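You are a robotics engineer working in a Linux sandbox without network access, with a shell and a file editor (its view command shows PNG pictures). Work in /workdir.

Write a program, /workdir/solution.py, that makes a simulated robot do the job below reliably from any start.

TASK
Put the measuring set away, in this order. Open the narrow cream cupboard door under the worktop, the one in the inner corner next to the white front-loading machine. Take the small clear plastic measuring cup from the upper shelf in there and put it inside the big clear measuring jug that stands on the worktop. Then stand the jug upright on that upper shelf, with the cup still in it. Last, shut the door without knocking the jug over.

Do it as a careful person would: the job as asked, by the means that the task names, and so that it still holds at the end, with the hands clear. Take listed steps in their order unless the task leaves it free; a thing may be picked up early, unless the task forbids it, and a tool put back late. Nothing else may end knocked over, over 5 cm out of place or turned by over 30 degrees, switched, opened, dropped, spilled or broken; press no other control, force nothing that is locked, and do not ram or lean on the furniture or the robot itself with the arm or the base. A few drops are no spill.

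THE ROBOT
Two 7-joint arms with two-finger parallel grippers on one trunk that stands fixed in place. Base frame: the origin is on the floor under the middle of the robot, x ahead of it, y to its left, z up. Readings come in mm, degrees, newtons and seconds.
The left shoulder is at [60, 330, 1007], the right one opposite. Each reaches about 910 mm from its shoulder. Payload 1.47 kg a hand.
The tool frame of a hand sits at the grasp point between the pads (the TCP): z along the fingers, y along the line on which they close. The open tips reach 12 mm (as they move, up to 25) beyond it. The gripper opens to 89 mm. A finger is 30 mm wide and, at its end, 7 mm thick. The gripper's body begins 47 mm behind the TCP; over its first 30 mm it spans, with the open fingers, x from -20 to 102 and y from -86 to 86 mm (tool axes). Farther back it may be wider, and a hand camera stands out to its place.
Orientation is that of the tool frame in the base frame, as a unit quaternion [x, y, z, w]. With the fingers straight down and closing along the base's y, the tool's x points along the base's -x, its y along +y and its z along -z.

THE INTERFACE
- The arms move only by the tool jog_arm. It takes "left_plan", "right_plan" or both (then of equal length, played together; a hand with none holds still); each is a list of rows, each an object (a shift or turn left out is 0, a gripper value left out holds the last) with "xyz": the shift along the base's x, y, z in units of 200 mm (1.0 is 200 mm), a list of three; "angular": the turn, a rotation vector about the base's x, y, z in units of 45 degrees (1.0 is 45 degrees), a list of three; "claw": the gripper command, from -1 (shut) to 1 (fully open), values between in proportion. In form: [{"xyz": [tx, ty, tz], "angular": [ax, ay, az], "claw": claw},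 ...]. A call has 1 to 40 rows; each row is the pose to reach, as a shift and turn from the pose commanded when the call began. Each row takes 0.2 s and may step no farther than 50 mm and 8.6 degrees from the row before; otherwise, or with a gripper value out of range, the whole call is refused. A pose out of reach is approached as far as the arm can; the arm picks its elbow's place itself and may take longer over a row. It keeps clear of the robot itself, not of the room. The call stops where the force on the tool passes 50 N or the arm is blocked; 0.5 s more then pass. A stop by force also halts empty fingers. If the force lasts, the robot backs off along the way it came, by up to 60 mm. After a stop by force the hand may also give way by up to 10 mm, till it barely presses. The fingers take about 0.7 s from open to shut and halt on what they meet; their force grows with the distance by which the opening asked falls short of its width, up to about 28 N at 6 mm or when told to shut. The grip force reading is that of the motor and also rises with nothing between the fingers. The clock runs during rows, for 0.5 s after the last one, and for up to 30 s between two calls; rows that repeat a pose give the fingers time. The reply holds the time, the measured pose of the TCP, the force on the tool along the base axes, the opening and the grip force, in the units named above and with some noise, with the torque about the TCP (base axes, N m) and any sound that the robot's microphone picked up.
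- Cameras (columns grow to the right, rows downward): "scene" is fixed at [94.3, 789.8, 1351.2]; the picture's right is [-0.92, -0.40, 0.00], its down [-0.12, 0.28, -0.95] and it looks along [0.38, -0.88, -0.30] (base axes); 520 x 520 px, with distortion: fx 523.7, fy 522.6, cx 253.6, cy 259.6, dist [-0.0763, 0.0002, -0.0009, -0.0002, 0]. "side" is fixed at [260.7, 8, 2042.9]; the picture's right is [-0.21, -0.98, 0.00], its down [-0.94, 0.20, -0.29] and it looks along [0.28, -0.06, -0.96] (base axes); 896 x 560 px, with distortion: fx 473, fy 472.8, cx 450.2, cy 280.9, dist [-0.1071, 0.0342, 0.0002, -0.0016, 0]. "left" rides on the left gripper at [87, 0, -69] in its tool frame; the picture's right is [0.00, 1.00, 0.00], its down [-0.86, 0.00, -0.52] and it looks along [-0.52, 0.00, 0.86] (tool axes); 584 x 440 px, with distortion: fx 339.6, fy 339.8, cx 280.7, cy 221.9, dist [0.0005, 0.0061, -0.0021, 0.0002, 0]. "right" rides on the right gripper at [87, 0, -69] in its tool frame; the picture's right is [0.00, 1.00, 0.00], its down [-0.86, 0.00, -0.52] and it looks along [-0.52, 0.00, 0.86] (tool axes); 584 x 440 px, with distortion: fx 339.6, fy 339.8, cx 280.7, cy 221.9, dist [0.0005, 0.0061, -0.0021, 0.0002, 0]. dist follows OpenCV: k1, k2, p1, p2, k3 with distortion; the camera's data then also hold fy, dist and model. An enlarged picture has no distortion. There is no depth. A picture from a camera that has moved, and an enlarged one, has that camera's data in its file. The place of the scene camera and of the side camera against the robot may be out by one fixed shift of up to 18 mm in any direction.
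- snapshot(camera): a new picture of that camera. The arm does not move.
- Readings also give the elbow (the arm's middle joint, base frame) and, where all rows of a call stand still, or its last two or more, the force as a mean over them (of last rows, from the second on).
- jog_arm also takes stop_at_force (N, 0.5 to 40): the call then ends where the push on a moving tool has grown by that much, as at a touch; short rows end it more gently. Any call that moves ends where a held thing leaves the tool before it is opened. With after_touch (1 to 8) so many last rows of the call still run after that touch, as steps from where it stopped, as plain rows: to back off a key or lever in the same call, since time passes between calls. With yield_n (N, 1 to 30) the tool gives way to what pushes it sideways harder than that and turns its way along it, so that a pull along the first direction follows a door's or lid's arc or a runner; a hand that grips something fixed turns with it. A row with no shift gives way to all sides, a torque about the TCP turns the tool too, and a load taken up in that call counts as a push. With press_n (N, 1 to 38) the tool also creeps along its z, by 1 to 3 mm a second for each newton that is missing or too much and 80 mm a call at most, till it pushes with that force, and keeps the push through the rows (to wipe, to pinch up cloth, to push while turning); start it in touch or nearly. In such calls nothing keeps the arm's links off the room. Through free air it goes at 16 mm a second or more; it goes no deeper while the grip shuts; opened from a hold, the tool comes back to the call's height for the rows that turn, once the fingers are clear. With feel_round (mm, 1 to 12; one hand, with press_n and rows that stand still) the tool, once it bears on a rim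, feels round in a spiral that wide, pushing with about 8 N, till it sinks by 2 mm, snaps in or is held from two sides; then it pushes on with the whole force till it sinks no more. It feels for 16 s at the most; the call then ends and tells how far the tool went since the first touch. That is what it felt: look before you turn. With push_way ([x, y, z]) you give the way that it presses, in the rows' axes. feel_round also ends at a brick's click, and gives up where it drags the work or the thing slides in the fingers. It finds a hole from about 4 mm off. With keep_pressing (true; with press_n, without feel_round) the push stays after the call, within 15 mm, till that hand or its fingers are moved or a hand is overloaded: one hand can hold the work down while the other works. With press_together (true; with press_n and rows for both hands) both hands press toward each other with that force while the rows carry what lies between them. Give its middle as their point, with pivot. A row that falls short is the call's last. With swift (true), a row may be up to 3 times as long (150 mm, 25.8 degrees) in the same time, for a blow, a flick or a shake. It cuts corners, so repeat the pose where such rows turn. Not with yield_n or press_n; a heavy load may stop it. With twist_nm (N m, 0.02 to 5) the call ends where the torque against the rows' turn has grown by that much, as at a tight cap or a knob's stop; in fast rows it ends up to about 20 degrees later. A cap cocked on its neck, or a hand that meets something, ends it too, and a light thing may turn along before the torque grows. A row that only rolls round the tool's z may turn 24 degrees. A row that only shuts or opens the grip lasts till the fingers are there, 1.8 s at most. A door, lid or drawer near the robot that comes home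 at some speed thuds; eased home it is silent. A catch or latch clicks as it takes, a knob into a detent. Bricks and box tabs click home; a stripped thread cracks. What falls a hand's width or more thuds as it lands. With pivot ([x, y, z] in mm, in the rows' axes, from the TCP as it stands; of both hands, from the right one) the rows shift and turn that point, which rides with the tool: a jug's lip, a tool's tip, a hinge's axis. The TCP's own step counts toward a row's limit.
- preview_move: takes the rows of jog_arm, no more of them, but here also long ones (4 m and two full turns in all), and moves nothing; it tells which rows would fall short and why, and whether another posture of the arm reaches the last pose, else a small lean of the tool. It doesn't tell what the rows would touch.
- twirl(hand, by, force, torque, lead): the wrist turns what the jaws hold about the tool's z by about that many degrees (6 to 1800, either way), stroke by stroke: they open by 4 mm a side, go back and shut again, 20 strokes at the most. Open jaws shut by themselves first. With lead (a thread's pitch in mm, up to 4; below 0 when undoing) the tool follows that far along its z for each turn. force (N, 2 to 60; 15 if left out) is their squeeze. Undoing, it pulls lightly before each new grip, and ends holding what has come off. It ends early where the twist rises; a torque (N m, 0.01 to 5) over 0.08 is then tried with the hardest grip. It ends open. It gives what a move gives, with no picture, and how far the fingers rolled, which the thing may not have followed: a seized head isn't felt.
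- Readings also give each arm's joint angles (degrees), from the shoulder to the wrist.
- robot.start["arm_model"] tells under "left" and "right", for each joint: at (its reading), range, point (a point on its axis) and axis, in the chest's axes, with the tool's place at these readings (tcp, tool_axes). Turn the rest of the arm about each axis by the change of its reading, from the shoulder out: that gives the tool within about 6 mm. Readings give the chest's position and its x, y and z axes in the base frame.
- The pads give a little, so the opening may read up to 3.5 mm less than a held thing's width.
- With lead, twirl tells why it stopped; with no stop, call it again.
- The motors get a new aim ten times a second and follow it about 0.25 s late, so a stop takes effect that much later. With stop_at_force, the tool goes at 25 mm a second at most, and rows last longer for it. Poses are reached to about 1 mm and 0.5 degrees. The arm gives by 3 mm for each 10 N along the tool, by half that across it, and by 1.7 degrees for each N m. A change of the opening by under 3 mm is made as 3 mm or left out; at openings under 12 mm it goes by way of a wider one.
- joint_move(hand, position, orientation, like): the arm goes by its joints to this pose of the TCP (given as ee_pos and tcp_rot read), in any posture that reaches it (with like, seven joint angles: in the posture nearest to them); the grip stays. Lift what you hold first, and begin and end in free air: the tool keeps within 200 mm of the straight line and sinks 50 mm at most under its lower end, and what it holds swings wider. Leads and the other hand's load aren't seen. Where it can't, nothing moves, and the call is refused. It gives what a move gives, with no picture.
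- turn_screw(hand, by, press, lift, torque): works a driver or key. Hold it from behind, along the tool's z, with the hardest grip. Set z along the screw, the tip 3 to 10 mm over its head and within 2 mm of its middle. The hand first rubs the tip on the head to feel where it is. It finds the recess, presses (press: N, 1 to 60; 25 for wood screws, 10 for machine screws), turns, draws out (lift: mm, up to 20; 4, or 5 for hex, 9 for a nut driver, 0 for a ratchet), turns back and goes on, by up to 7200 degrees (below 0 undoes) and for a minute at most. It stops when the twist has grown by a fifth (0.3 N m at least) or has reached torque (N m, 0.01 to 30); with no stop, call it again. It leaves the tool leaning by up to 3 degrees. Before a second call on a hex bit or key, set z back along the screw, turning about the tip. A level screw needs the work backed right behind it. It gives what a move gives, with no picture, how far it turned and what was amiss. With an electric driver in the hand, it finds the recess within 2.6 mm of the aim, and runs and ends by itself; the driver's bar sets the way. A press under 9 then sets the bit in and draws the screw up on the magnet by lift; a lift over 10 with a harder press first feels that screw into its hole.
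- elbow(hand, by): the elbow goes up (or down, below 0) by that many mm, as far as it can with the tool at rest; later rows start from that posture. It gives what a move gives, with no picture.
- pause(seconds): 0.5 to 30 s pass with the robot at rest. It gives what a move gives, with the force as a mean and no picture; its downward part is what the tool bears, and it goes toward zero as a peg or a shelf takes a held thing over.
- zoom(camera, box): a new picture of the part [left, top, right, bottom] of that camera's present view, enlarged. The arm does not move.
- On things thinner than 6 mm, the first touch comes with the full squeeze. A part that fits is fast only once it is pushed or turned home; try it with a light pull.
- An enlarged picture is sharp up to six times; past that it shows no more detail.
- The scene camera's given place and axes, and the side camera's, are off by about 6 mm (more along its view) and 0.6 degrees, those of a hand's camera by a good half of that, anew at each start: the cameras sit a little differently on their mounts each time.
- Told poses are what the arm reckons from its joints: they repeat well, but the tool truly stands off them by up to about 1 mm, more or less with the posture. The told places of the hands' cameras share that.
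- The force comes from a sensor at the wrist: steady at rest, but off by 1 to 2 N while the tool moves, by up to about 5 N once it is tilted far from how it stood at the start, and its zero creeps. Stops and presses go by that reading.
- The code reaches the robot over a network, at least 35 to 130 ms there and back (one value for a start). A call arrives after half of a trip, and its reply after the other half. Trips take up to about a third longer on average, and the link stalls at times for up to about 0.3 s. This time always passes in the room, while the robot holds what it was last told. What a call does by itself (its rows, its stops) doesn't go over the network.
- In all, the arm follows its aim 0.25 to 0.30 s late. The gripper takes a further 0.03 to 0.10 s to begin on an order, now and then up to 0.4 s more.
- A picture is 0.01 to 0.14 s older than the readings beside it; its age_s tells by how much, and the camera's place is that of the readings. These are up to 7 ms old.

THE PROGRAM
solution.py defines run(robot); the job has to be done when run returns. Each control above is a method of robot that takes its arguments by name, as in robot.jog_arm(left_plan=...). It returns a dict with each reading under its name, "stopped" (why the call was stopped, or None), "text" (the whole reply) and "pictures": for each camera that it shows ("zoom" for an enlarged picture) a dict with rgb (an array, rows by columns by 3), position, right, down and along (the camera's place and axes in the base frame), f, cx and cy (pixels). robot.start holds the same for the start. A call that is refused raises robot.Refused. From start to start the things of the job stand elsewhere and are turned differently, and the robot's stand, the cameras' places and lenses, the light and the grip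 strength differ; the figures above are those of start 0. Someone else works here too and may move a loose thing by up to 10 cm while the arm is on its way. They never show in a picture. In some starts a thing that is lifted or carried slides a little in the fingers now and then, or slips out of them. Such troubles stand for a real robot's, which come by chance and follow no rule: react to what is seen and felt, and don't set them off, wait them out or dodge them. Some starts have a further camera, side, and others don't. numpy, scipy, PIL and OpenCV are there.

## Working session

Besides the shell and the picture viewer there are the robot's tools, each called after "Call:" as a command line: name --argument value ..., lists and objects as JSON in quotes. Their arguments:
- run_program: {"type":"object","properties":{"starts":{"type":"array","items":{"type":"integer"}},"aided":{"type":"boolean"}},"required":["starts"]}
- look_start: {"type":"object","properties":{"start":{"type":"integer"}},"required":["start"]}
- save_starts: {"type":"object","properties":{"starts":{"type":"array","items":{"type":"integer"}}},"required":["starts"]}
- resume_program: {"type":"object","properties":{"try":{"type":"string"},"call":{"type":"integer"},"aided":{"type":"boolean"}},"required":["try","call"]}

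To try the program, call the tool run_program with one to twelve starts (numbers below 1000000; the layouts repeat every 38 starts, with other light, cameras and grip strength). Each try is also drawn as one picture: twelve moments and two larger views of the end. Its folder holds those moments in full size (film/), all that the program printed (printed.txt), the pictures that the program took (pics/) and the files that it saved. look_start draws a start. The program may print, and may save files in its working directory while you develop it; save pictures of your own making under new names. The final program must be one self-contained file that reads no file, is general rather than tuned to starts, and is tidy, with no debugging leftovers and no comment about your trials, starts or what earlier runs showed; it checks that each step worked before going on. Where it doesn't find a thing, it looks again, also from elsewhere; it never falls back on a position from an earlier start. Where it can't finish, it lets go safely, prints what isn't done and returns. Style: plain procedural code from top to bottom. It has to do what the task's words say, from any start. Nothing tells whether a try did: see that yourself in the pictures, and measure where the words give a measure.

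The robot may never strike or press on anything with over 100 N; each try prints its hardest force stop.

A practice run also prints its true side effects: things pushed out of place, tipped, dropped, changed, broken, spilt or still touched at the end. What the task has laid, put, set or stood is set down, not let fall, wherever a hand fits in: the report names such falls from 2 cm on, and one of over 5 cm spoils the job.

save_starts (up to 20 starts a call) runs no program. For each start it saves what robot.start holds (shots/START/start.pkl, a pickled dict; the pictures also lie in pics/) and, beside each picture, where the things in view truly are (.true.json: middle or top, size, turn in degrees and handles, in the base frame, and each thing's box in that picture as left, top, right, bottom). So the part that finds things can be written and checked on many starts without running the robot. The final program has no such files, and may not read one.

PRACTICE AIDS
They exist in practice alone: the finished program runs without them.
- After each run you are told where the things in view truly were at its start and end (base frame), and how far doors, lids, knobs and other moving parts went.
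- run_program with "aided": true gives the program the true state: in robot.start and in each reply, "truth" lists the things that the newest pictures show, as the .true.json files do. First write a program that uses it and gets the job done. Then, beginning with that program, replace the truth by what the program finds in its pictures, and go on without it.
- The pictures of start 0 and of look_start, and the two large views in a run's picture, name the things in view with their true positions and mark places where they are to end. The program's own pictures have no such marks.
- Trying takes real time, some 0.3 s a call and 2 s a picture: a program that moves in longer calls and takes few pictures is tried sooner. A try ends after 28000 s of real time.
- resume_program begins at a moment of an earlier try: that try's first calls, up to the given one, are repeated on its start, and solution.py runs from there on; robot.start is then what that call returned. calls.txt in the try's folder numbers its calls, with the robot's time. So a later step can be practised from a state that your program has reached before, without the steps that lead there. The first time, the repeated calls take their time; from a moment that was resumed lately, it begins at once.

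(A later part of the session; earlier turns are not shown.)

View /workdir/dev/m1.png

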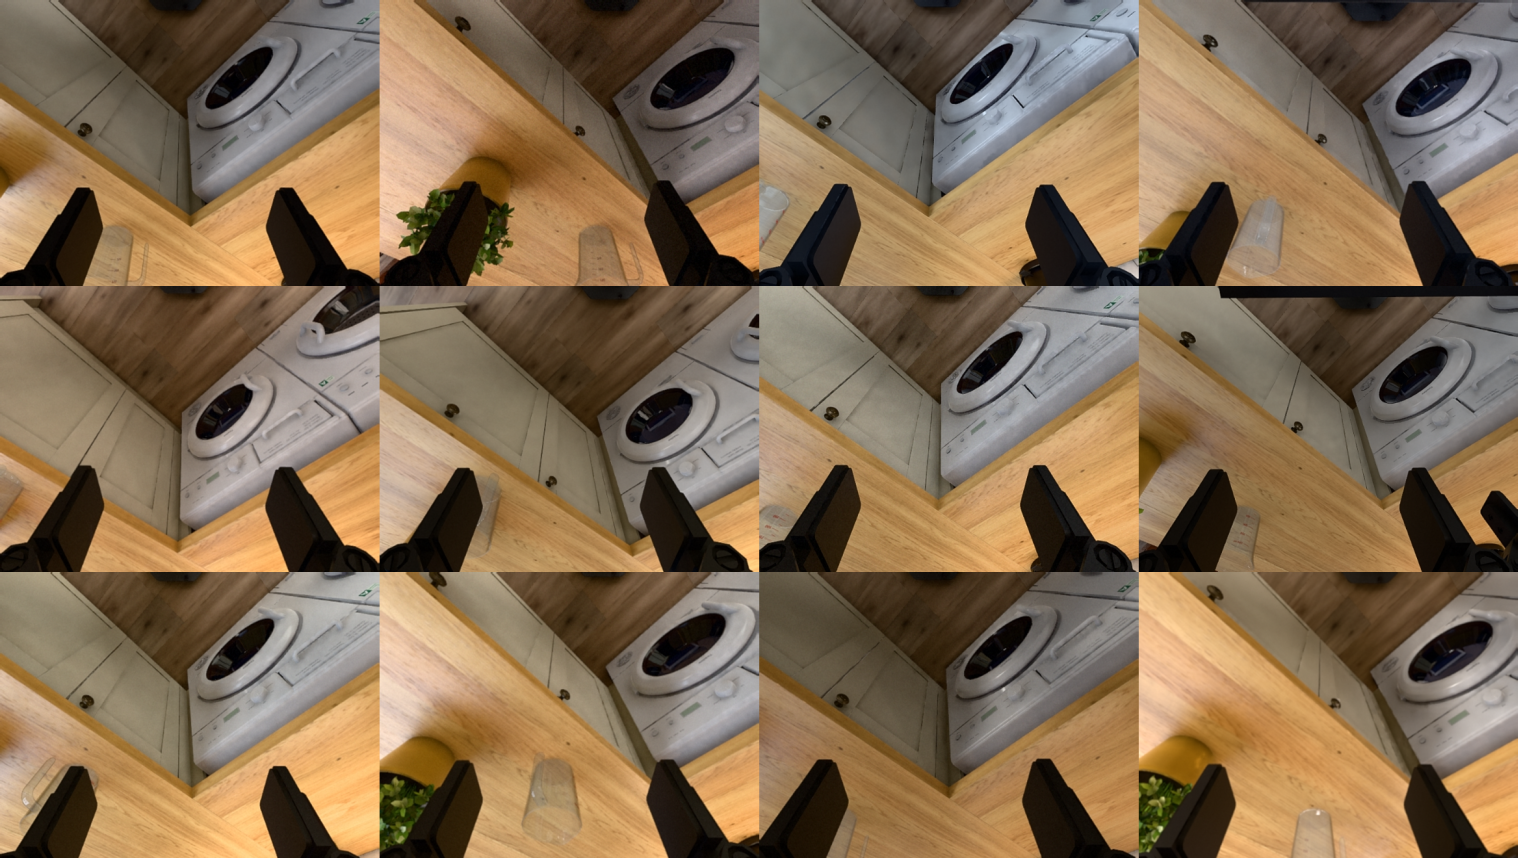

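View /workdir/dev/m2.png

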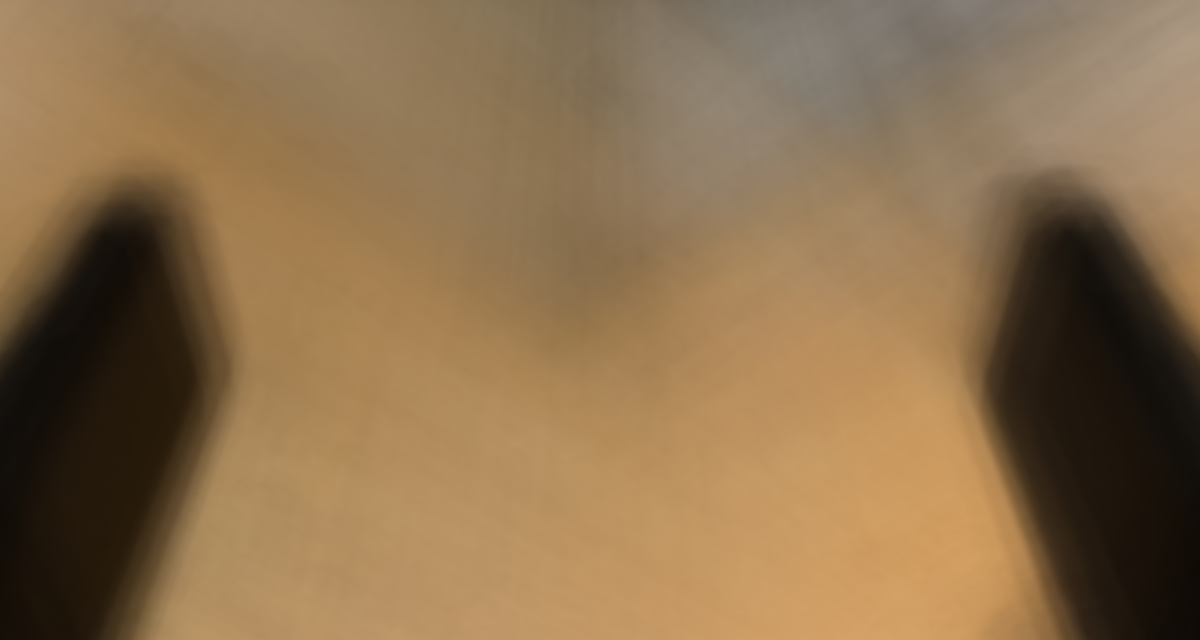

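```bash
cd /workdir/dev; ls; wc -l src/*.py; cat src/10_head.py src/20_plan.py
```

```text
__pycache__
all6.sh
base.py
build.sh
c1.py
core0.py
cups.py
data.py
diag.py
ed.py
env.py
fake0.py
harness.py
kin.py
kin0.py
lg.sh
m1.png
m2.png
main.py
mont.py
ov.py
probe.py
s_grip.py
s_handle.py
show.py
sim.py
src
summ.py
t1.py
t10.py
t11.py
t12.py
t13.py
t14.py
t2.py
t3.py
t4.py
t5.py
t6.py
t7.py
t8.py
t9.py
vis.py
  242 src/10_head.py
  301 src/20_plan.py
  167 src/30_move.py
   66 src/40_see.py
   96 src/50_door.py
  110 src/60_ways.py
  223 src/70_steps.py
 1205 total
"""Put the measuring set away: open the corner cupboard, put the small cup into the jug,
stand the jug on the upper shelf and shut the door.

Lengths are in mm, angles in degrees, poses are 4x4 matrices. All work is done in the room frame,
which is found from the pictures: its origin is on the floor under the door's hinge, x points into
the cupboard, y to the left (toward the white machine) and z up.
"""
import cv2
import numpy as np
from scipy import ndimage, optimize, spatial
from scipy.sparse import csgraph
from scipy.spatial.transform import Rotation

SIDES = ("left", "right")

# The furniture.
WORKTOP, WORKTOP_UNDERSIDE, SHELF = 936.0, 896.0, 533.0
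WALLS = np.array([-351.0, -18.0])
WORKTOP_CORNER = np.array([-22.0, 42.0])
DOOR_WIDTH, DOOR_THICKNESS, DOOR_TOP = 368.0, 18.0, 892.0
AJAR, DOOR_WIDEST = 22.0, 70.0
KNOB, KNOB_WIDTH = np.array([-24.0, -331.0, 852.0]), 33.0
FURNITURE = [
    ((-22, -1095, 896), (690, 700, 936)),       # worktop over the cupboard
    ((-2500, 42, 0), (0, 700, 945)),            # worktop over the machines
    ((-1300, -15, 0), (0, 700, 860)),           # machines with their controls
    ((-1300, -55, 220), (-100, 700, 720)),      # their doors
    ((-2500, 320, 1380), (300, 700, 2400)),     # wall cupboards
    ((-2500, 400, 0), (700, 900, 2400)),        # wall and what stands along it
    ((-2, -1070, 0), (600, -369, 900)),         # next cupboard
    ((-42, -830, 832), (0, -770, 872)),         # its knob
    ((19, -400, 0), (600, -351, 900)),          # right wall of the corner cupboard
    ((19, -18, 0), (600, 700, 900)),            # left wall
    ((19, -400, 875), (600, 0, 900)),           # top rail
    ((63, -400, 0), (600, 0, 533)),             # upper shelf
]
DOOR = [((0, -DOOR_WIDTH, 170), (DOOR_THICKNESS, 0, DOOR_TOP)), ((-38, -348, 835), (0, -314, 869))]

# The loose things, in frames at the middle of their feet; the jug's x points to its handle.
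CUP_HEIGHT, CUP_FOOT, CUP_RIM, CUP_TAPER = 75.0, 17.5, 22.5, 3.8
JUG_HEIGHT, JUG_FOOT, JUG_RIM, JUG_FLOOR, JUG_TAPER = 145.0, 48.5, 60.0, 4.0, 4.5
HANDLE = np.array([[59, 131], [80, 131], [91, 125], [96, 111], [93, 24]], float)      # its middle line (x, z)
POSTS = {"cup": [(0, 24, 75)], "jug": [(0, 62, 145), (-45, 28, 145), (85, 18, 135)], "plant": [(0, 110, 230)]}
LOADS = {"cup": [(0, 0, 14, 23), (0, 0, 40, 22), (0, 0, 64, 25)],
         "jug": [(-12, 0, 12, 36), (0, 0, 55, 53), (0, 0, 90, 56), (-58, 0, 132, 14), (86, 0, 120, 18), (93, 0, 34, 14)]
         + [(radius * np.cos(a), radius * np.sin(a), z, 15) for radius, z in ((36, 13), (46, 132)) for a in np.r_[0:6:0.785]]}
CUP_GAP, JUG_GAP, SPREAD_GAP = 66.0, 48.0, 17.0

# The robot: boxes in the base frame, rows of balls (link, from, to, radius) on the upright arm,
# measured from its shoulder, and balls (x, y, z, radius) in the tool frame.
TRUNK = [((-145, -480, 675), (172, 480, 740)), ((-90, -90, 0), (90, 90, 700)),
         ((-140, -30, 700), (-80, 30, 1600)), ((-150, -100, 1520), (0, 100, 1635))]
ARM = [(0, (0, 0, -110), (0, 0, 0), 48), (0, (0, 50, 0), (0, 50, 0), 50),
       (1, (0, 75, 0), (0, 75, 100), 50), (1, (0, 38, 145), (0, 38, 145), 48), (1, (0, 0, 125), (0, 0, 200), 47),
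       (2, (25, 10, 245), (52, 20, 293), 47), (2, (52, -25, 293), (52, -25, 293), 47),
       (3, (52, -65, 293), (0, -55, 375), 45), (3, (-10, -25, 415), (-10, -25, 415), 43),
       (3, (-25, 0, 405), (-25, 0, 500), 42),
       (4, (-25, -20, 535), (-25, -52, 595), 36),
       (5, (-25, -45, 635), (-25, 25, 635), 41), (5, (-62, 10, 655), (-62, 10, 655), 42),
       (5, (-101, 0, 625), (-101, 0, 720), 41)]
HAND = [(0, 14, -130, 40), (0, -14, -130, 40), (0, 24, -98, 33), (0, -24, -98, 33), (0, 32, -68, 24),
        (0, -32, -68, 24), (0, 0, -68, 24), (-36, 0, -108, 27), (94, 0, -81, 22), (62, 0, -105, 14)]
ARM_BALLS = np.array([(link, *centre, radius) for link, a, b, radius in ARM
                      for centre in np.linspace(a, b, 1 + int(np.ceil(np.linalg.norm(np.subtract(a, b)) / radius)))])
CAMERA = np.array([[0, -0.856, -0.517, 87], [1, 0, 0, 0], [0, -0.517, 0.856, -69], [0, 0, 0, 1]])
WIDE_OPEN = 89.0
STRIDES = np.array([4, 4, 3, 3, 1.5, 1.5, 0.7])     # mm that the arm sweeps for a degree of each joint
SPACING = np.array([3, 4, 2, 3, 2, 4, 2])           # how much each joint counts in telling postures apart

# Margins of a planned motion: the least that is accepted, and what counts as ample.
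LEAST, AMPLE = 10.0, 30.0
LEAD_IN = 7     # steps of a way that lead from the cupboard's mouth to the work inside


# ---------------------------------------------------------------- poses

def shift(x=0.0, y=0.0, z=0.0):
    x, y, z = np.broadcast_arrays(x, y, z)
    pose = np.tile(np.eye(4), x.shape + (1, 1))
    pose[..., :3, 3] = np.stack([x, y, z], -1)
    return pose


def spin(axis, degrees):
    i, j = {"x": (1, 2), "y": (2, 0), "z": (0, 1)}[axis]
    angle = np.radians(degrees)
    pose = np.tile(np.eye(4), np.shape(angle) + (1, 1))
    pose[..., i, i] = pose[..., j, j] = np.cos(angle)
    pose[..., j, i] = np.sin(angle)
    pose[..., i, j] = -np.sin(angle)
    return pose


def aim(yaw, pitch, roll=0.0):
    """A tool that points along yaw and pitch degrees below level; with no roll its camera is on top."""
    return spin("z", yaw) @ spin("y", np.add(pitch, 90)) @ spin("z", np.add(roll, 180))


def heading_of(direction):
    return np.degrees(np.arctan2(direction[1], direction[0]))


def apply(pose, points):
    return points @ np.swapaxes(pose[..., :3, :3], -1, -2) + pose[..., None, :3, 3]


def difference(a, b):
    """The shift and the rotation vector that lead from pose a to pose b."""
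    turn = b[..., :3, :3] @ np.swapaxes(a[..., :3, :3], -1, -2)
    vector = Rotation.from_matrix(turn.reshape(-1, 3, 3)).as_rotvec(degrees=True)
    return b[..., :3, 3] - a[..., :3, 3], vector.reshape(turn.shape[:-1])


def between(a, b, step=25.0, turn_step=5.0):
    """Poses on the straight way from a (left out) to b."""
    move, turn = difference(a, b)
    count = max(1, int(np.ceil(max(np.linalg.norm(move) / step, np.linalg.norm(turn) / turn_step))))
    part = np.arange(1, count + 1)[:, None] / count
    poses = shift(*(a[:3, 3] + part * move).T)
    poses[:, :3, :3] = Rotation.from_rotvec(part * turn, degrees=True).as_matrix() @ a[:3, :3]
    return poses


# ---------------------------------------------------------------- kinematics

def upright_arm(start, side):
    """The arm's joint axes and tool pose in the base frame with all joints at zero."""
    model = start["arm_model"][side]
    points = np.array(model["point"]) + start["chest position"]
    axes = np.array(model["axis"]) / np.linalg.norm(model["axis"], axis=1)[:, None]
    tool = shift(*np.add(model["tcp"], start["chest position"]))
    tool[:3, :3] = Rotation.from_matrix(np.transpose(model["tool_axes"])).as_matrix()
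    for i in range(7):
        back = np.eye(4)
        back[:3, :3] = Rotation.from_rotvec(-axes[i] * model["at"][i], degrees=True).as_matrix()
        back = shift(*points[i]) @ back @ shift(*-points[i])
        points[i:], axes[i:], tool = apply(back, points[i:]), axes[i:] @ back[:3, :3].T, back @ tool
    return {"points": points, "axes": axes, "tool": tool, "balls": ARM_BALLS[:, 1:4] + points[0],
            "range": np.transpose(model["range"])}


def set_room(job, room):
    """Take the room frame's pose in the base frame, and express both arms in the room frame."""
    base = np.linalg.inv(room)
    job["room"], job["base"], job["arms"] = room, base, {}
    for side in SIDES:
        arm = upright_arm(job["start"], side)
        job["arms"][side] = {"points": apply(base, arm["points"]), "axes": arm["axes"] @ base[:3, :3].T,
                             "tool": base @ arm["tool"], "balls": apply(base, arm["balls"]), "range": arm["range"]}


def link_frames(arm, joints):
    """For many postures at once: each link's turn, and where its joint's point has gone."""
    sines, cosines = np.sin(np.radians(joints)), np.cos(np.radians(joints))
    turn = np.tile(np.eye(3), (len(joints), 1))
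    point = np.tile(arm["points"][0], len(joints))
    turns, points = [], []
    for i, (x, y, z) in enumerate(arm["axes"]):
        point = point + turn @ (arm["points"][i] - arm["points"][max(i - 1, 0)])
        cross = np.array([[0, -z, y], [z, 0, -x], [-y, x, 0]])
        once = turn @ cross
        turn = turn + sines[:, i].repeat(3)[:, None] * once + (1 - cosines[:, i]).repeat(3)[:, None] * (once @ cross)
        turns.append(turn)
        points.append(point)
    return turns, points


def forward(arm, joints):
    """Tool poses and Jacobians (lengths in units of 300 mm) of many postures."""
    turns, points = link_frames(arm, joints)
    pose = shift(*(points[6] + turns[6] @ (arm["tool"][:3, 3] - arm["points"][6])).reshape(-1, 3).T)
    pose[:, :3, :3] = (turns[6] @ arm["tool"][:3, :3]).reshape(-1, 3, 3)
    axes = np.stack([turn @ axis for turn, axis in zip(turns, arm["axes"])], -1).reshape(-1, 3, 7)
    levers = (pose[:, :3, 3:] - np.stack(points, -1).reshape(-1, 3, 7)) / 300
    return pose, np.concatenate([np.cross(axes, levers, axis=1), axes], 1)


def least_motion(jacobian, error, damping=1e-4):
    """The smallest joint motion that takes up the error, and how far the posture is from a singular one."""
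    transposed = np.swapaxes(jacobian, 1, 2)
    inverse = np.linalg.inv(jacobian @ transposed + np.reshape(damping, (-1, 1, 1)) * np.eye(6))
    return np.degrees(transposed @ (inverse @ error[..., None]))[..., 0], np.einsum("nii->n", inverse) ** -0.5


def solve(arm, joints, poses):
    """Postures that reach the poses, searched from the given ones, and by how much each misses."""
    for _ in range(22):
        reached, jacobian = forward(arm, joints)
        move, turn = difference(reached, poses)
        error = np.hstack([move / 300, np.radians(turn)])
        size = np.linalg.norm(error, axis=1)
        change = least_motion(jacobian, error, 1e-4 + 0.02 * size ** 2)[0]
        change *= 35 / np.maximum(35, np.abs(change).max(1, keepdims=True))
        joints = np.clip(joints + change, arm["range"][0] + 6, arm["range"][1] - 6)
    return joints, size


def follow(arm, joints, ways):
    """The postures that jog_arm goes through along ways of tool poses, and their distance from singular."""
    joints = np.broadcast_to(joints, (len(ways), 7))
    postures, eases = [], []
    for poses in np.swapaxes(ways, 0, 1):
        for _ in range(2):
            reached, jacobian = forward(arm, joints)
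            turn = poses[:, :3, :3] @ np.swapaxes(reached[:, :3, :3], 1, 2)
            turn = (turn - np.swapaxes(turn, 1, 2))[:, [2, 0, 1], [1, 2, 0]] / 2
            error = np.hstack([(poses[:, :3, 3] - reached[:, :3, 3]) / 300, turn])
            change, ease = least_motion(jacobian, error)
            joints = joints + change.clip(-25, 25)
        postures.append(joints)
        eases.append(ease - np.maximum(np.linalg.norm(error, axis=1) - 0.05, 0))
    return np.stack(postures, 1), np.stack(eases, 1)


def elbow_height(arm, joints):
    return link_frames(arm, joints)[1][3][2::3]


def raising(arm, joints):
    """The joint motion, one degree long, that raises the elbow and leaves the tool at rest."""
    free = np.linalg.svd(forward(arm, joints)[1])[2][:, -1]
    return free * np.sign(elbow_height(arm, joints + free) - elbow_height(arm, joints))[:, None]


def swing(arm, joints, wanted):
    """The postures gone through as the elbow swings toward the wanted ones; it can't pass its highest or lowest place."""
    poses = forward(arm, joints)[0][:, None]
    postures, eases = [], []
    for left in range(5, 0, -1):
        free = raising(arm, joints)
        ahead = joints + free * (((wanted - joints) * free).sum(1, keepdims=True) / left).clip(-25, 25)
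        posture, ease = follow(arm, ahead, poses)
        onward = raising(arm, posture[:, 0])
        before, after = (elbow_height(arm, at + way) - elbow_height(arm, at - way)
                         for at, way in ((joints, free), (posture[:, 0], onward)))
        steep = (before > 0.1) & (after > np.minimum(before, 0.5)) & ((free * onward).sum(1) > 0)
        joints = np.where(steep[:, None], posture[:, 0], joints)
        postures.append(joints)
        eases.append(ease[:, 0])
    return np.stack(postures, 1), np.stack(eases, 1)


# ---------------------------------------------------------------- clearance

def tip_reach(gap):
    """How far the finger tips stand beyond the TCP at this opening."""
    return 25 - 13 * (gap / WIDE_OPEN) ** 2


def finger_balls(gap):
    tip = tip_reach(gap)
    return [(x, sign * (gap / 2 + out), tip - back, radius) for sign in (1, -1) for x, out, back, radius in
            ((8, 3, 7, 7), (-8, 3, 7, 7), (0, 3, 28, 14), (0, 12, 55, 15), (0, 28, 80, 15))]


def body_balls(arm, joints, riding):
    """Centres (3, postures, balls) and radii of the arm's balls and of those that ride with the tool."""
    turns, points = link_frames(arm, joints)
    parts = [(turns[i] @ (arm["balls"][ARM_BALLS[:, 0] == i] - arm["points"][i]).T + points[i][:, None])
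             for i in range(6)]
    parts.append(turns[6] @ (apply(arm["tool"], riding[:, :3]) - arm["points"][6]).T + points[6][:, None])
    centres = np.hstack(parts).reshape(len(joints), 3, -1).transpose(1, 0, 2)
    radii = np.concatenate([ARM_BALLS[:, 4], riding[:, 3]])
    return np.ascontiguousarray(centres, np.float32), radii.astype(np.float32)


def box_distance(centres, boxes):
    nearest = np.float32(1e4)
    for low, high in boxes:
        x, y, z = (np.abs(c - (a + b) / 2) - (b - a) / 2 for c, a, b in zip(centres, low, high))
        outside = np.sqrt(np.maximum(x, 0) ** 2 + np.maximum(y, 0) ** 2 + np.maximum(z, 0) ** 2)
        nearest = np.minimum(nearest, outside + np.minimum(np.maximum(np.maximum(x, y), z), 0))
    return nearest


def thing_distance(centres, name, pose):
    nearest = np.float32(1e4)
    for along, radius, height in POSTS[name]:
        x, y, z = apply(pose, np.array([[along, 0, height / 2]]))[0].tolist()
        out = np.sqrt((centres[0] - x) ** 2 + (centres[1] - y) ** 2) - radius
        over = np.abs(centres[2] - z) - height / 2
        outside = np.sqrt(np.maximum(out, 0) ** 2 + np.maximum(over, 0) ** 2)
        nearest = np.minimum(nearest, outside + np.minimum(np.maximum(out, over), 0))
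    return nearest


def ball_distance(a, a_radii, b, b_radii):
    squares = (a * a).sum(0)[:, :, None] + (b * b).sum(0)[:, None] - 2 * a.transpose(1, 2, 0) @ b.transpose(1, 0, 2)
    return ((np.sqrt(np.maximum(squares, 0)) - b_radii).min(2) - a_radii).min(1)


def margins(job, side, postures, eases, gap, load=None, door=None, busy=()):
    """How much room each posture (ways, steps) has: to the room, the robot, its limits and singularities.

    The hand's way is known better than the arm's, so its distances count more. The hand may touch the
    things that it is busy with; the door only with its fingers.
    """
    arm, other = job["arms"][side], SIDES[side == "left"]
    joints = postures.reshape(-1, 7)
    riding = np.array(HAND + finger_balls(gap))
    hand, fingers, held = len(ARM_BALLS), len(ARM_BALLS) + len(HAND), len(ARM_BALLS) + len(riding)
    centres, radii = body_balls(arm, joints, riding if load is None else np.vstack([riding, load]))

    angle = np.radians(np.broadcast_to(job["door"] if door is None else door, postures.shape[:2]))
    sine, cosine = (f(angle).reshape(-1, 1).astype(np.float32) for f in (np.sin, np.cos))
    x, y, z = centres
    room = box_distance((cosine * x - sine * y, sine * x + cosine * y, z), DOOR)
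    if "door" in busy:
        room[:, fingers:held] = 1e4
    room = np.minimum(room, box_distance(centres, FURNITURE + job["unseen"]))
    for name, pose in job["things"].items():
        count = hand if name in busy else len(radii)
        room[:, :count] = np.minimum(room[:, :count], thing_distance(centres[:, :, :count], name, pose))
    room -= radii
    if busy:
        room[:, hand:] *= 2
        room[:, fingers:held] *= 2

    link = np.concatenate([ARM_BALLS[:, 0], np.full(len(radii) - hand, 6)])
    frame = job["room"].astype(np.float32)
    in_base = np.tensordot(frame[:3, :3], centres[:, :, link > 0], 1) + frame[:3, 3, None, None]
    resting = body_balls(job["arms"][other], joints_of(job, other)[None], np.array(HAND + finger_balls(WIDE_OPEN)))
    outer, inner, middle = link >= 5, link <= 1, (link == 2) | (link == 3)
    least = np.min([
        room[:, link > 0].min(1),
        (box_distance(in_base, TRUNK) - radii[link > 0]).min(1) - 10,
        ball_distance(centres[:, :, link > 1][:, :, ::2], radii[link > 1][::2], resting[0][:, :, ::2], resting[1][::2]) - 45,
        ball_distance(centres[:, :, outer], radii[outer], centres[:, :, inner], radii[inner]) - 10,
        ball_distance(centres[:, :, hand:], radii[hand:], centres[:, :, middle], radii[middle]) - 5,
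        3 * (np.minimum(joints - arm["range"][0], arm["range"][1] - joints).min(1) - 4),
        400 * (eases.ravel() - 0.08)], 0)
    return least.reshape(postures.shape[:2])


# ---------------------------------------------------------------- planning

def spread(dice, *ranges):
    """Columns of dice (numbers from 0 to 1), each spread over its range (low, high)."""
    return [low + (high - low) * dice[:, i:i + 1] for i, (low, high) in enumerate(ranges)]


def make_task(ways, gap, key=0, liking=0.0, load=None, door=None, busy=()):
    """Alternative ways (choices, steps, 4, 4) of doing one thing; key is the step that is hardest to reach."""
    return {"ways": ways, "gap": gap, "key": key, "liking": np.ravel(liking) + np.zeros(len(ways)),
            "load": load, "door": door, "busy": busy}


def task_margins(job, side, task, ways, joints):
    """The least margin along each way when it is begun in the given posture."""
    postures, eases = follow(job["arms"][side], joints, ways)
    room = margins(job, side, postures, eases, task["gap"], task["load"], task["door"], task["busy"]).min(1)
    return np.minimum(room, margins(job, side, postures[:, :1], eases[:, :1], task["gap"], task["load"])[:, 0])


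def try_dice(job, side, task, seeds):
    """Search a posture for each way of the task; the ways that got one, the postures and their margins."""
    arm, key = job["arms"][side], task["key"]
    kept = np.argsort(np.linalg.norm(task["ways"][:, key, :3, 3] - arm["points"][0], axis=1) > 908, kind="stable")
    joints, error = solve(arm, seeds[kept], task["ways"][kept, key])
    solved = np.argsort(error)[:max(10, np.sum(error < 3e-3))]
    kept, joints = kept[solved], joints[solved]
    door = None if task["door"] is None else task["door"][key]
    room = margins(job, side, joints[:, None], np.ones(len(kept)), task["gap"], task["load"], door, task["busy"])
    roomy = np.argsort(-np.minimum(room[:, 0], AMPLE), kind="stable")[:200]
    kept, joints = kept[roomy], joints[roomy]
    begins = follow(arm, joints, task["ways"][kept, key::-1])[0][:, -1]
    return kept, joints, begins, task_margins(job, side, task, task["ways"][kept], begins)


def best_of_each_kind(postures, merit, count):
    """The best postures, shared out among the ways in which the wrist can be bent and wound."""
    order = np.argsort(-merit)
    kinds = (postures[order, 4:] > 0) @ [1, 2, 4]
    ranks = (kinds[:, None] == np.arange(8)).cumsum(0)[np.arange(len(order)), kinds]
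    return order[np.argsort(ranks * 150 / count - merit[order])[:count]]


def options(job, side, maker, *details):
    """Breed ways in which this arm can do a task, each with a posture to begin in; None if there are none."""
    random = job["random"]
    dice, seeds = random.random((2000, 8)), random.uniform(*job["arms"][side]["range"], (2000, 7))
    stock = job["stock"].get((side, maker), np.zeros((0, 15)))[-300:]
    dice[:len(stock)], seeds[:len(stock)] = stock[:, :8], stock[:, 8:]
    pool = []
    for generation in range(12):
        task = maker(job, dice, *details)
        kept, joints, begins, room = try_dice(job, side, task, seeds)
        pool.append((dice[kept], joints, begins, room, task["ways"][kept], task["liking"][kept]))
        dice, joints, begins, room, ways, liking = (np.concatenate(part) for part in zip(*pool))
        merit = 2 * np.minimum(room, AMPLE) + (liking - liking.max()) * (room.max() > LEAST + 3)
        parents = best_of_each_kind(joints, merit + random.gumbel(0, 3, len(room)), 30)
        job["stock"][side, maker] = np.vstack([stock, np.hstack([dice, joints])[parents]])
        if generation > 1 and (np.sum(room > AMPLE) > 120 or room.max() < min(-50 + 8 * generation, 0)):
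            break
        parents = np.resize(parents, 200)
        dice = 1 - np.abs(1 - np.abs(dice[parents] + random.normal(size=(200, 8)) * random.uniform(0, 0.15, (200, 1))))
        seeds = joints[parents] + random.normal(size=(200, 7)) * random.uniform(0, 20, (200, 1))
    good = room > LEAST
    if not good.any():
        return None
    return {**task, "ways": ways[good], "liking": liking[good], "begins": begins[good], "room": room[good]}


def merits_of(task):
    return 2 * np.minimum(task["room"], AMPLE) + task["liking"] if task else np.array([-1e3])


def tipped(poses, up, wanted):
    """The poses tipped so that their direction up (tool frame) points as wanted."""
    now = poses[..., :3, :3] @ up
    axis = np.cross(now, wanted)
    sine = np.linalg.norm(axis, axis=-1, keepdims=True) + 1e-9
    tips = Rotation.from_rotvec((axis / sine * np.arctan2(sine, (now * wanted).sum(-1, keepdims=True))).reshape(-1, 3))
    poses = poses.copy()
    poses[..., :3, :3] = tips.as_matrix().reshape(*poses.shape[:-2], 3, 3) @ poses[..., :3, :3]
    return poses


def free_margins(job, side, postures, eases):
    """Margins of travel from the present posture, with what the hand holds, allowing for the gaps between steps."""
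    room = margins(job, side, postures, eases, job["travel gap"], held_balls(job))
    strides = np.abs(np.diff(postures, axis=1, prepend=postures[:, :1])) @ STRIDES
    leaving = np.maximum(LEAST + 5 - room[:, :1], 0) * np.maximum(1 - strides.cumsum(1) / 150, 0)
    return room + leaving - np.maximum(strides - 25, 0) / 2, strides.sum(1)


def load_balls(name, grasp, lowest=-1e3):
    """The balls of a thing, from a lowest level up, in the tool frame; grasp is the tool in the thing's frame."""
    balls = np.array(LOADS[name], float)
    balls[:, 2] = np.maximum(balls[:, 2], balls[:, 3] + lowest)
    return np.hstack([apply(np.linalg.inv(grasp), balls[:, :3]), balls[:, 3:]])


def held_balls(job):
    return None if job["held"] is None else load_balls(*job["held"])


def upward(job):
    """The direction, in the tool frame, that has to stay about upright in travel; None if none has to."""
    return job["held"][1][2, :3] if job["held"] is not None and not job["turning over"] else None


def leg_poses(job, side, begins, ends):
    """Tool poses along straight lines from posture to posture; what the hand holds is not tipped on the way."""
    part = np.linspace(0, 1, 16)[:, None]
    part = part - 0.08 * np.sin(2 * np.pi * part)
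    lines = begins[:, None] + part * (ends - begins)[:, None]
    poses = forward(job["arms"][side], lines.reshape(-1, 7))[0].reshape(len(ends), -1, 4, 4)
    up = upward(job)
    if up is None:
        return poses
    return tipped(poses, up, ((1 - part) * (poses[:, :1, :3, :3] @ up) + part * (poses[:, -1:, :3, :3] @ up)))


def leg_costs(job, side, begins, ends):
    """Play through legs of a route, the tool's way first and then a swing of the elbow; tight ones cost more."""
    arm = job["arms"][side]
    moved = follow(arm, begins, leg_poses(job, side, begins, ends))
    postures, eases = (np.concatenate(part, 1) for part in zip(moved, swing(arm, moved[0][:, -1], ends)))
    room, length = free_margins(job, side, postures, eases)
    least = room.min(1) - np.maximum(np.abs(postures[:, -1] - ends) @ STRIDES - 15, 0)
    return np.where(least > LEAST, 150 + length + 5 * np.maximum(AMPLE + 5 - least, 0) ** 2, np.inf)


def stopovers(job, side, begins, ends):
    """Free postures scattered between the begins and the ends, some drawn to the space before the door."""
    arm, random, count = job["arms"][side], job["random"], len(begins)
    seeds = begins + random.beta(0.7, 0.4, (count, 1)) * (ends - begins)
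    seeds += random.normal(size=(count, 7)) * random.uniform(2, 25, (count, 1))
    poses = forward(arm, seeds)[0]
    porch = random.uniform([-330, -380, 700], [-120, -120, 1200], (count, 3))
    poses[:, :3, 3] += random.uniform(-0.3, 1.2, (count, 1)).clip(0, 1) * (porch - poses[:, :3, 3])
    if upward(job) is not None:
        poses = tipped(poses, upward(job), np.array([0, 0, 1.0]))
    joints, error = solve(arm, seeds, poses)
    room = margins(job, side, *follow(arm, joints, poses[:, None]), job["travel gap"], held_balls(job))[:, 0]
    return joints[(error < 3e-3) & (room > random.uniform(LEAST + 4, AMPLE + 10, count))][:60]


def trodden_postures(job, side):
    """The postures of earlier routes in which what the hand holds is about upright."""
    postures = np.array(job["trodden"][side])
    if upward(job) is None:
        return postures
    return postures[forward(job["arms"][side], postures)[0][:, 2, :3] @ upward(job) > 0.92]


def goal_postures(job, side, task):
    """Some of the task's ways, their postures (also mirrored at the shoulder), and what each costs in merit."""
    twins = (task["begins"] * [1, -1, 1, 1, 1, 1, 1] + [0, 180, 0, 180, 180, 180, 180]) % 360 - 180
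    postures = np.vstack([task["begins"], twins])
    loss = 25 * np.tile(merits_of(task).max() - merits_of(task), 2)
    far = np.abs(postures - joints_of(job, side)) @ STRIDES + 1e4 * (np.abs(postures).max(1) > 170)
    picks = best_of_each_kind(postures, job["random"].gumbel(0, 6, len(far)) - (loss + far / 2) / 25, 70)
    return task["ways"][picks % len(twins)], postures[picks], loss[picks]


def next_legs(nodes, costs, spent, left, start):
    """Untried legs that may join the two nets, or add a posture to one; short ones first, least tried ends first."""
    apart = spatial.distance.cdist(nodes * SPACING, nodes * SPACING, "cityblock")
    reached, leads = np.isfinite(spent), np.isfinite(left)
    behind = np.where(reached, spent, (spent + apart).min(1))[:, None]
    ahead = np.where(leads, left, (left + apart).min(1))
    hopeful = (costs == 0) & (apart > 0) & (behind + apart / 2 + ahead + 150 < left[start])
    hopeful[:start] = False
    delay = apart + 12 * (np.isinf(costs).sum(1)[:, None] + np.isinf(costs).sum(0))
    legs = [(start, 0)]
    for kind, haste in ((np.outer(reached, leads), 1), (np.outer(reached, ~reached), 0), (np.outer(~leads, leads), 0)):
        delays = np.where(hopeful & kind, delay + haste * np.isfinite(left[start]) * (behind + ahead) / 2, np.inf)
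        pairs = {*enumerate(delays.argmin(1)), *zip(delays.argmin(0), range(len(nodes)))}
        legs += [pair for pair in sorted(pairs, key=lambda pair: delays[pair])[:90] if delays[pair] < np.inf]
    return np.transpose(legs)


def plan_route(job, side, task):
    """Grow nets of legs from here and from the task's beginnings until they meet; a way and the postures up to it."""
    ways, goals, loss = goal_postures(job, side, task)
    random, start = job["random"], len(goals)
    nodes = np.vstack([goals, joints_of(job, side), trodden_postures(job, side)])
    costs, patience = np.zeros((len(nodes), len(nodes))), 0
    ideal = (np.abs(goals - nodes[start]) @ STRIDES + loss).min()
    for attempt in range(30):
        spent, before = csgraph.dijkstra(costs, indices=start, return_predecessors=True)
        left = (csgraph.dijkstra(costs.T, indices=np.arange(start)) + loss[:, None]).min(0)
        if left[start] < 1.2 * ideal + 450 + 40 * patience ** 2:
            break
        patience += np.isfinite(left[start])
        if attempt:
            ends = random.permutation(np.vstack([random.choice(part, 150) for part in (goals, nodes[np.isfinite(left)])]))
            fresh = stopovers(job, side, random.choice(nodes[np.isfinite(spent)], len(ends)), ends)
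            nodes, costs = np.vstack([nodes, fresh]), np.pad(costs, (0, len(fresh)))
            spent, left = (np.append(net, np.full(len(fresh), np.inf)) for net in (spent, left))
        a, b = next_legs(nodes, costs, spent, left, start)
        costs[a, b] = leg_costs(job, side, nodes[a], nodes[b])
    chain = [np.argmin(spent[:start] + loss)]
    while before[chain[0]] >= 0:
        chain.insert(0, before[chain[0]])
    if chain[0] != start:
        return None
    job["trodden"][side].extend(nodes[chain])
    return {"way": ways[chain[-1]], "postures": nodes[chain]}
```

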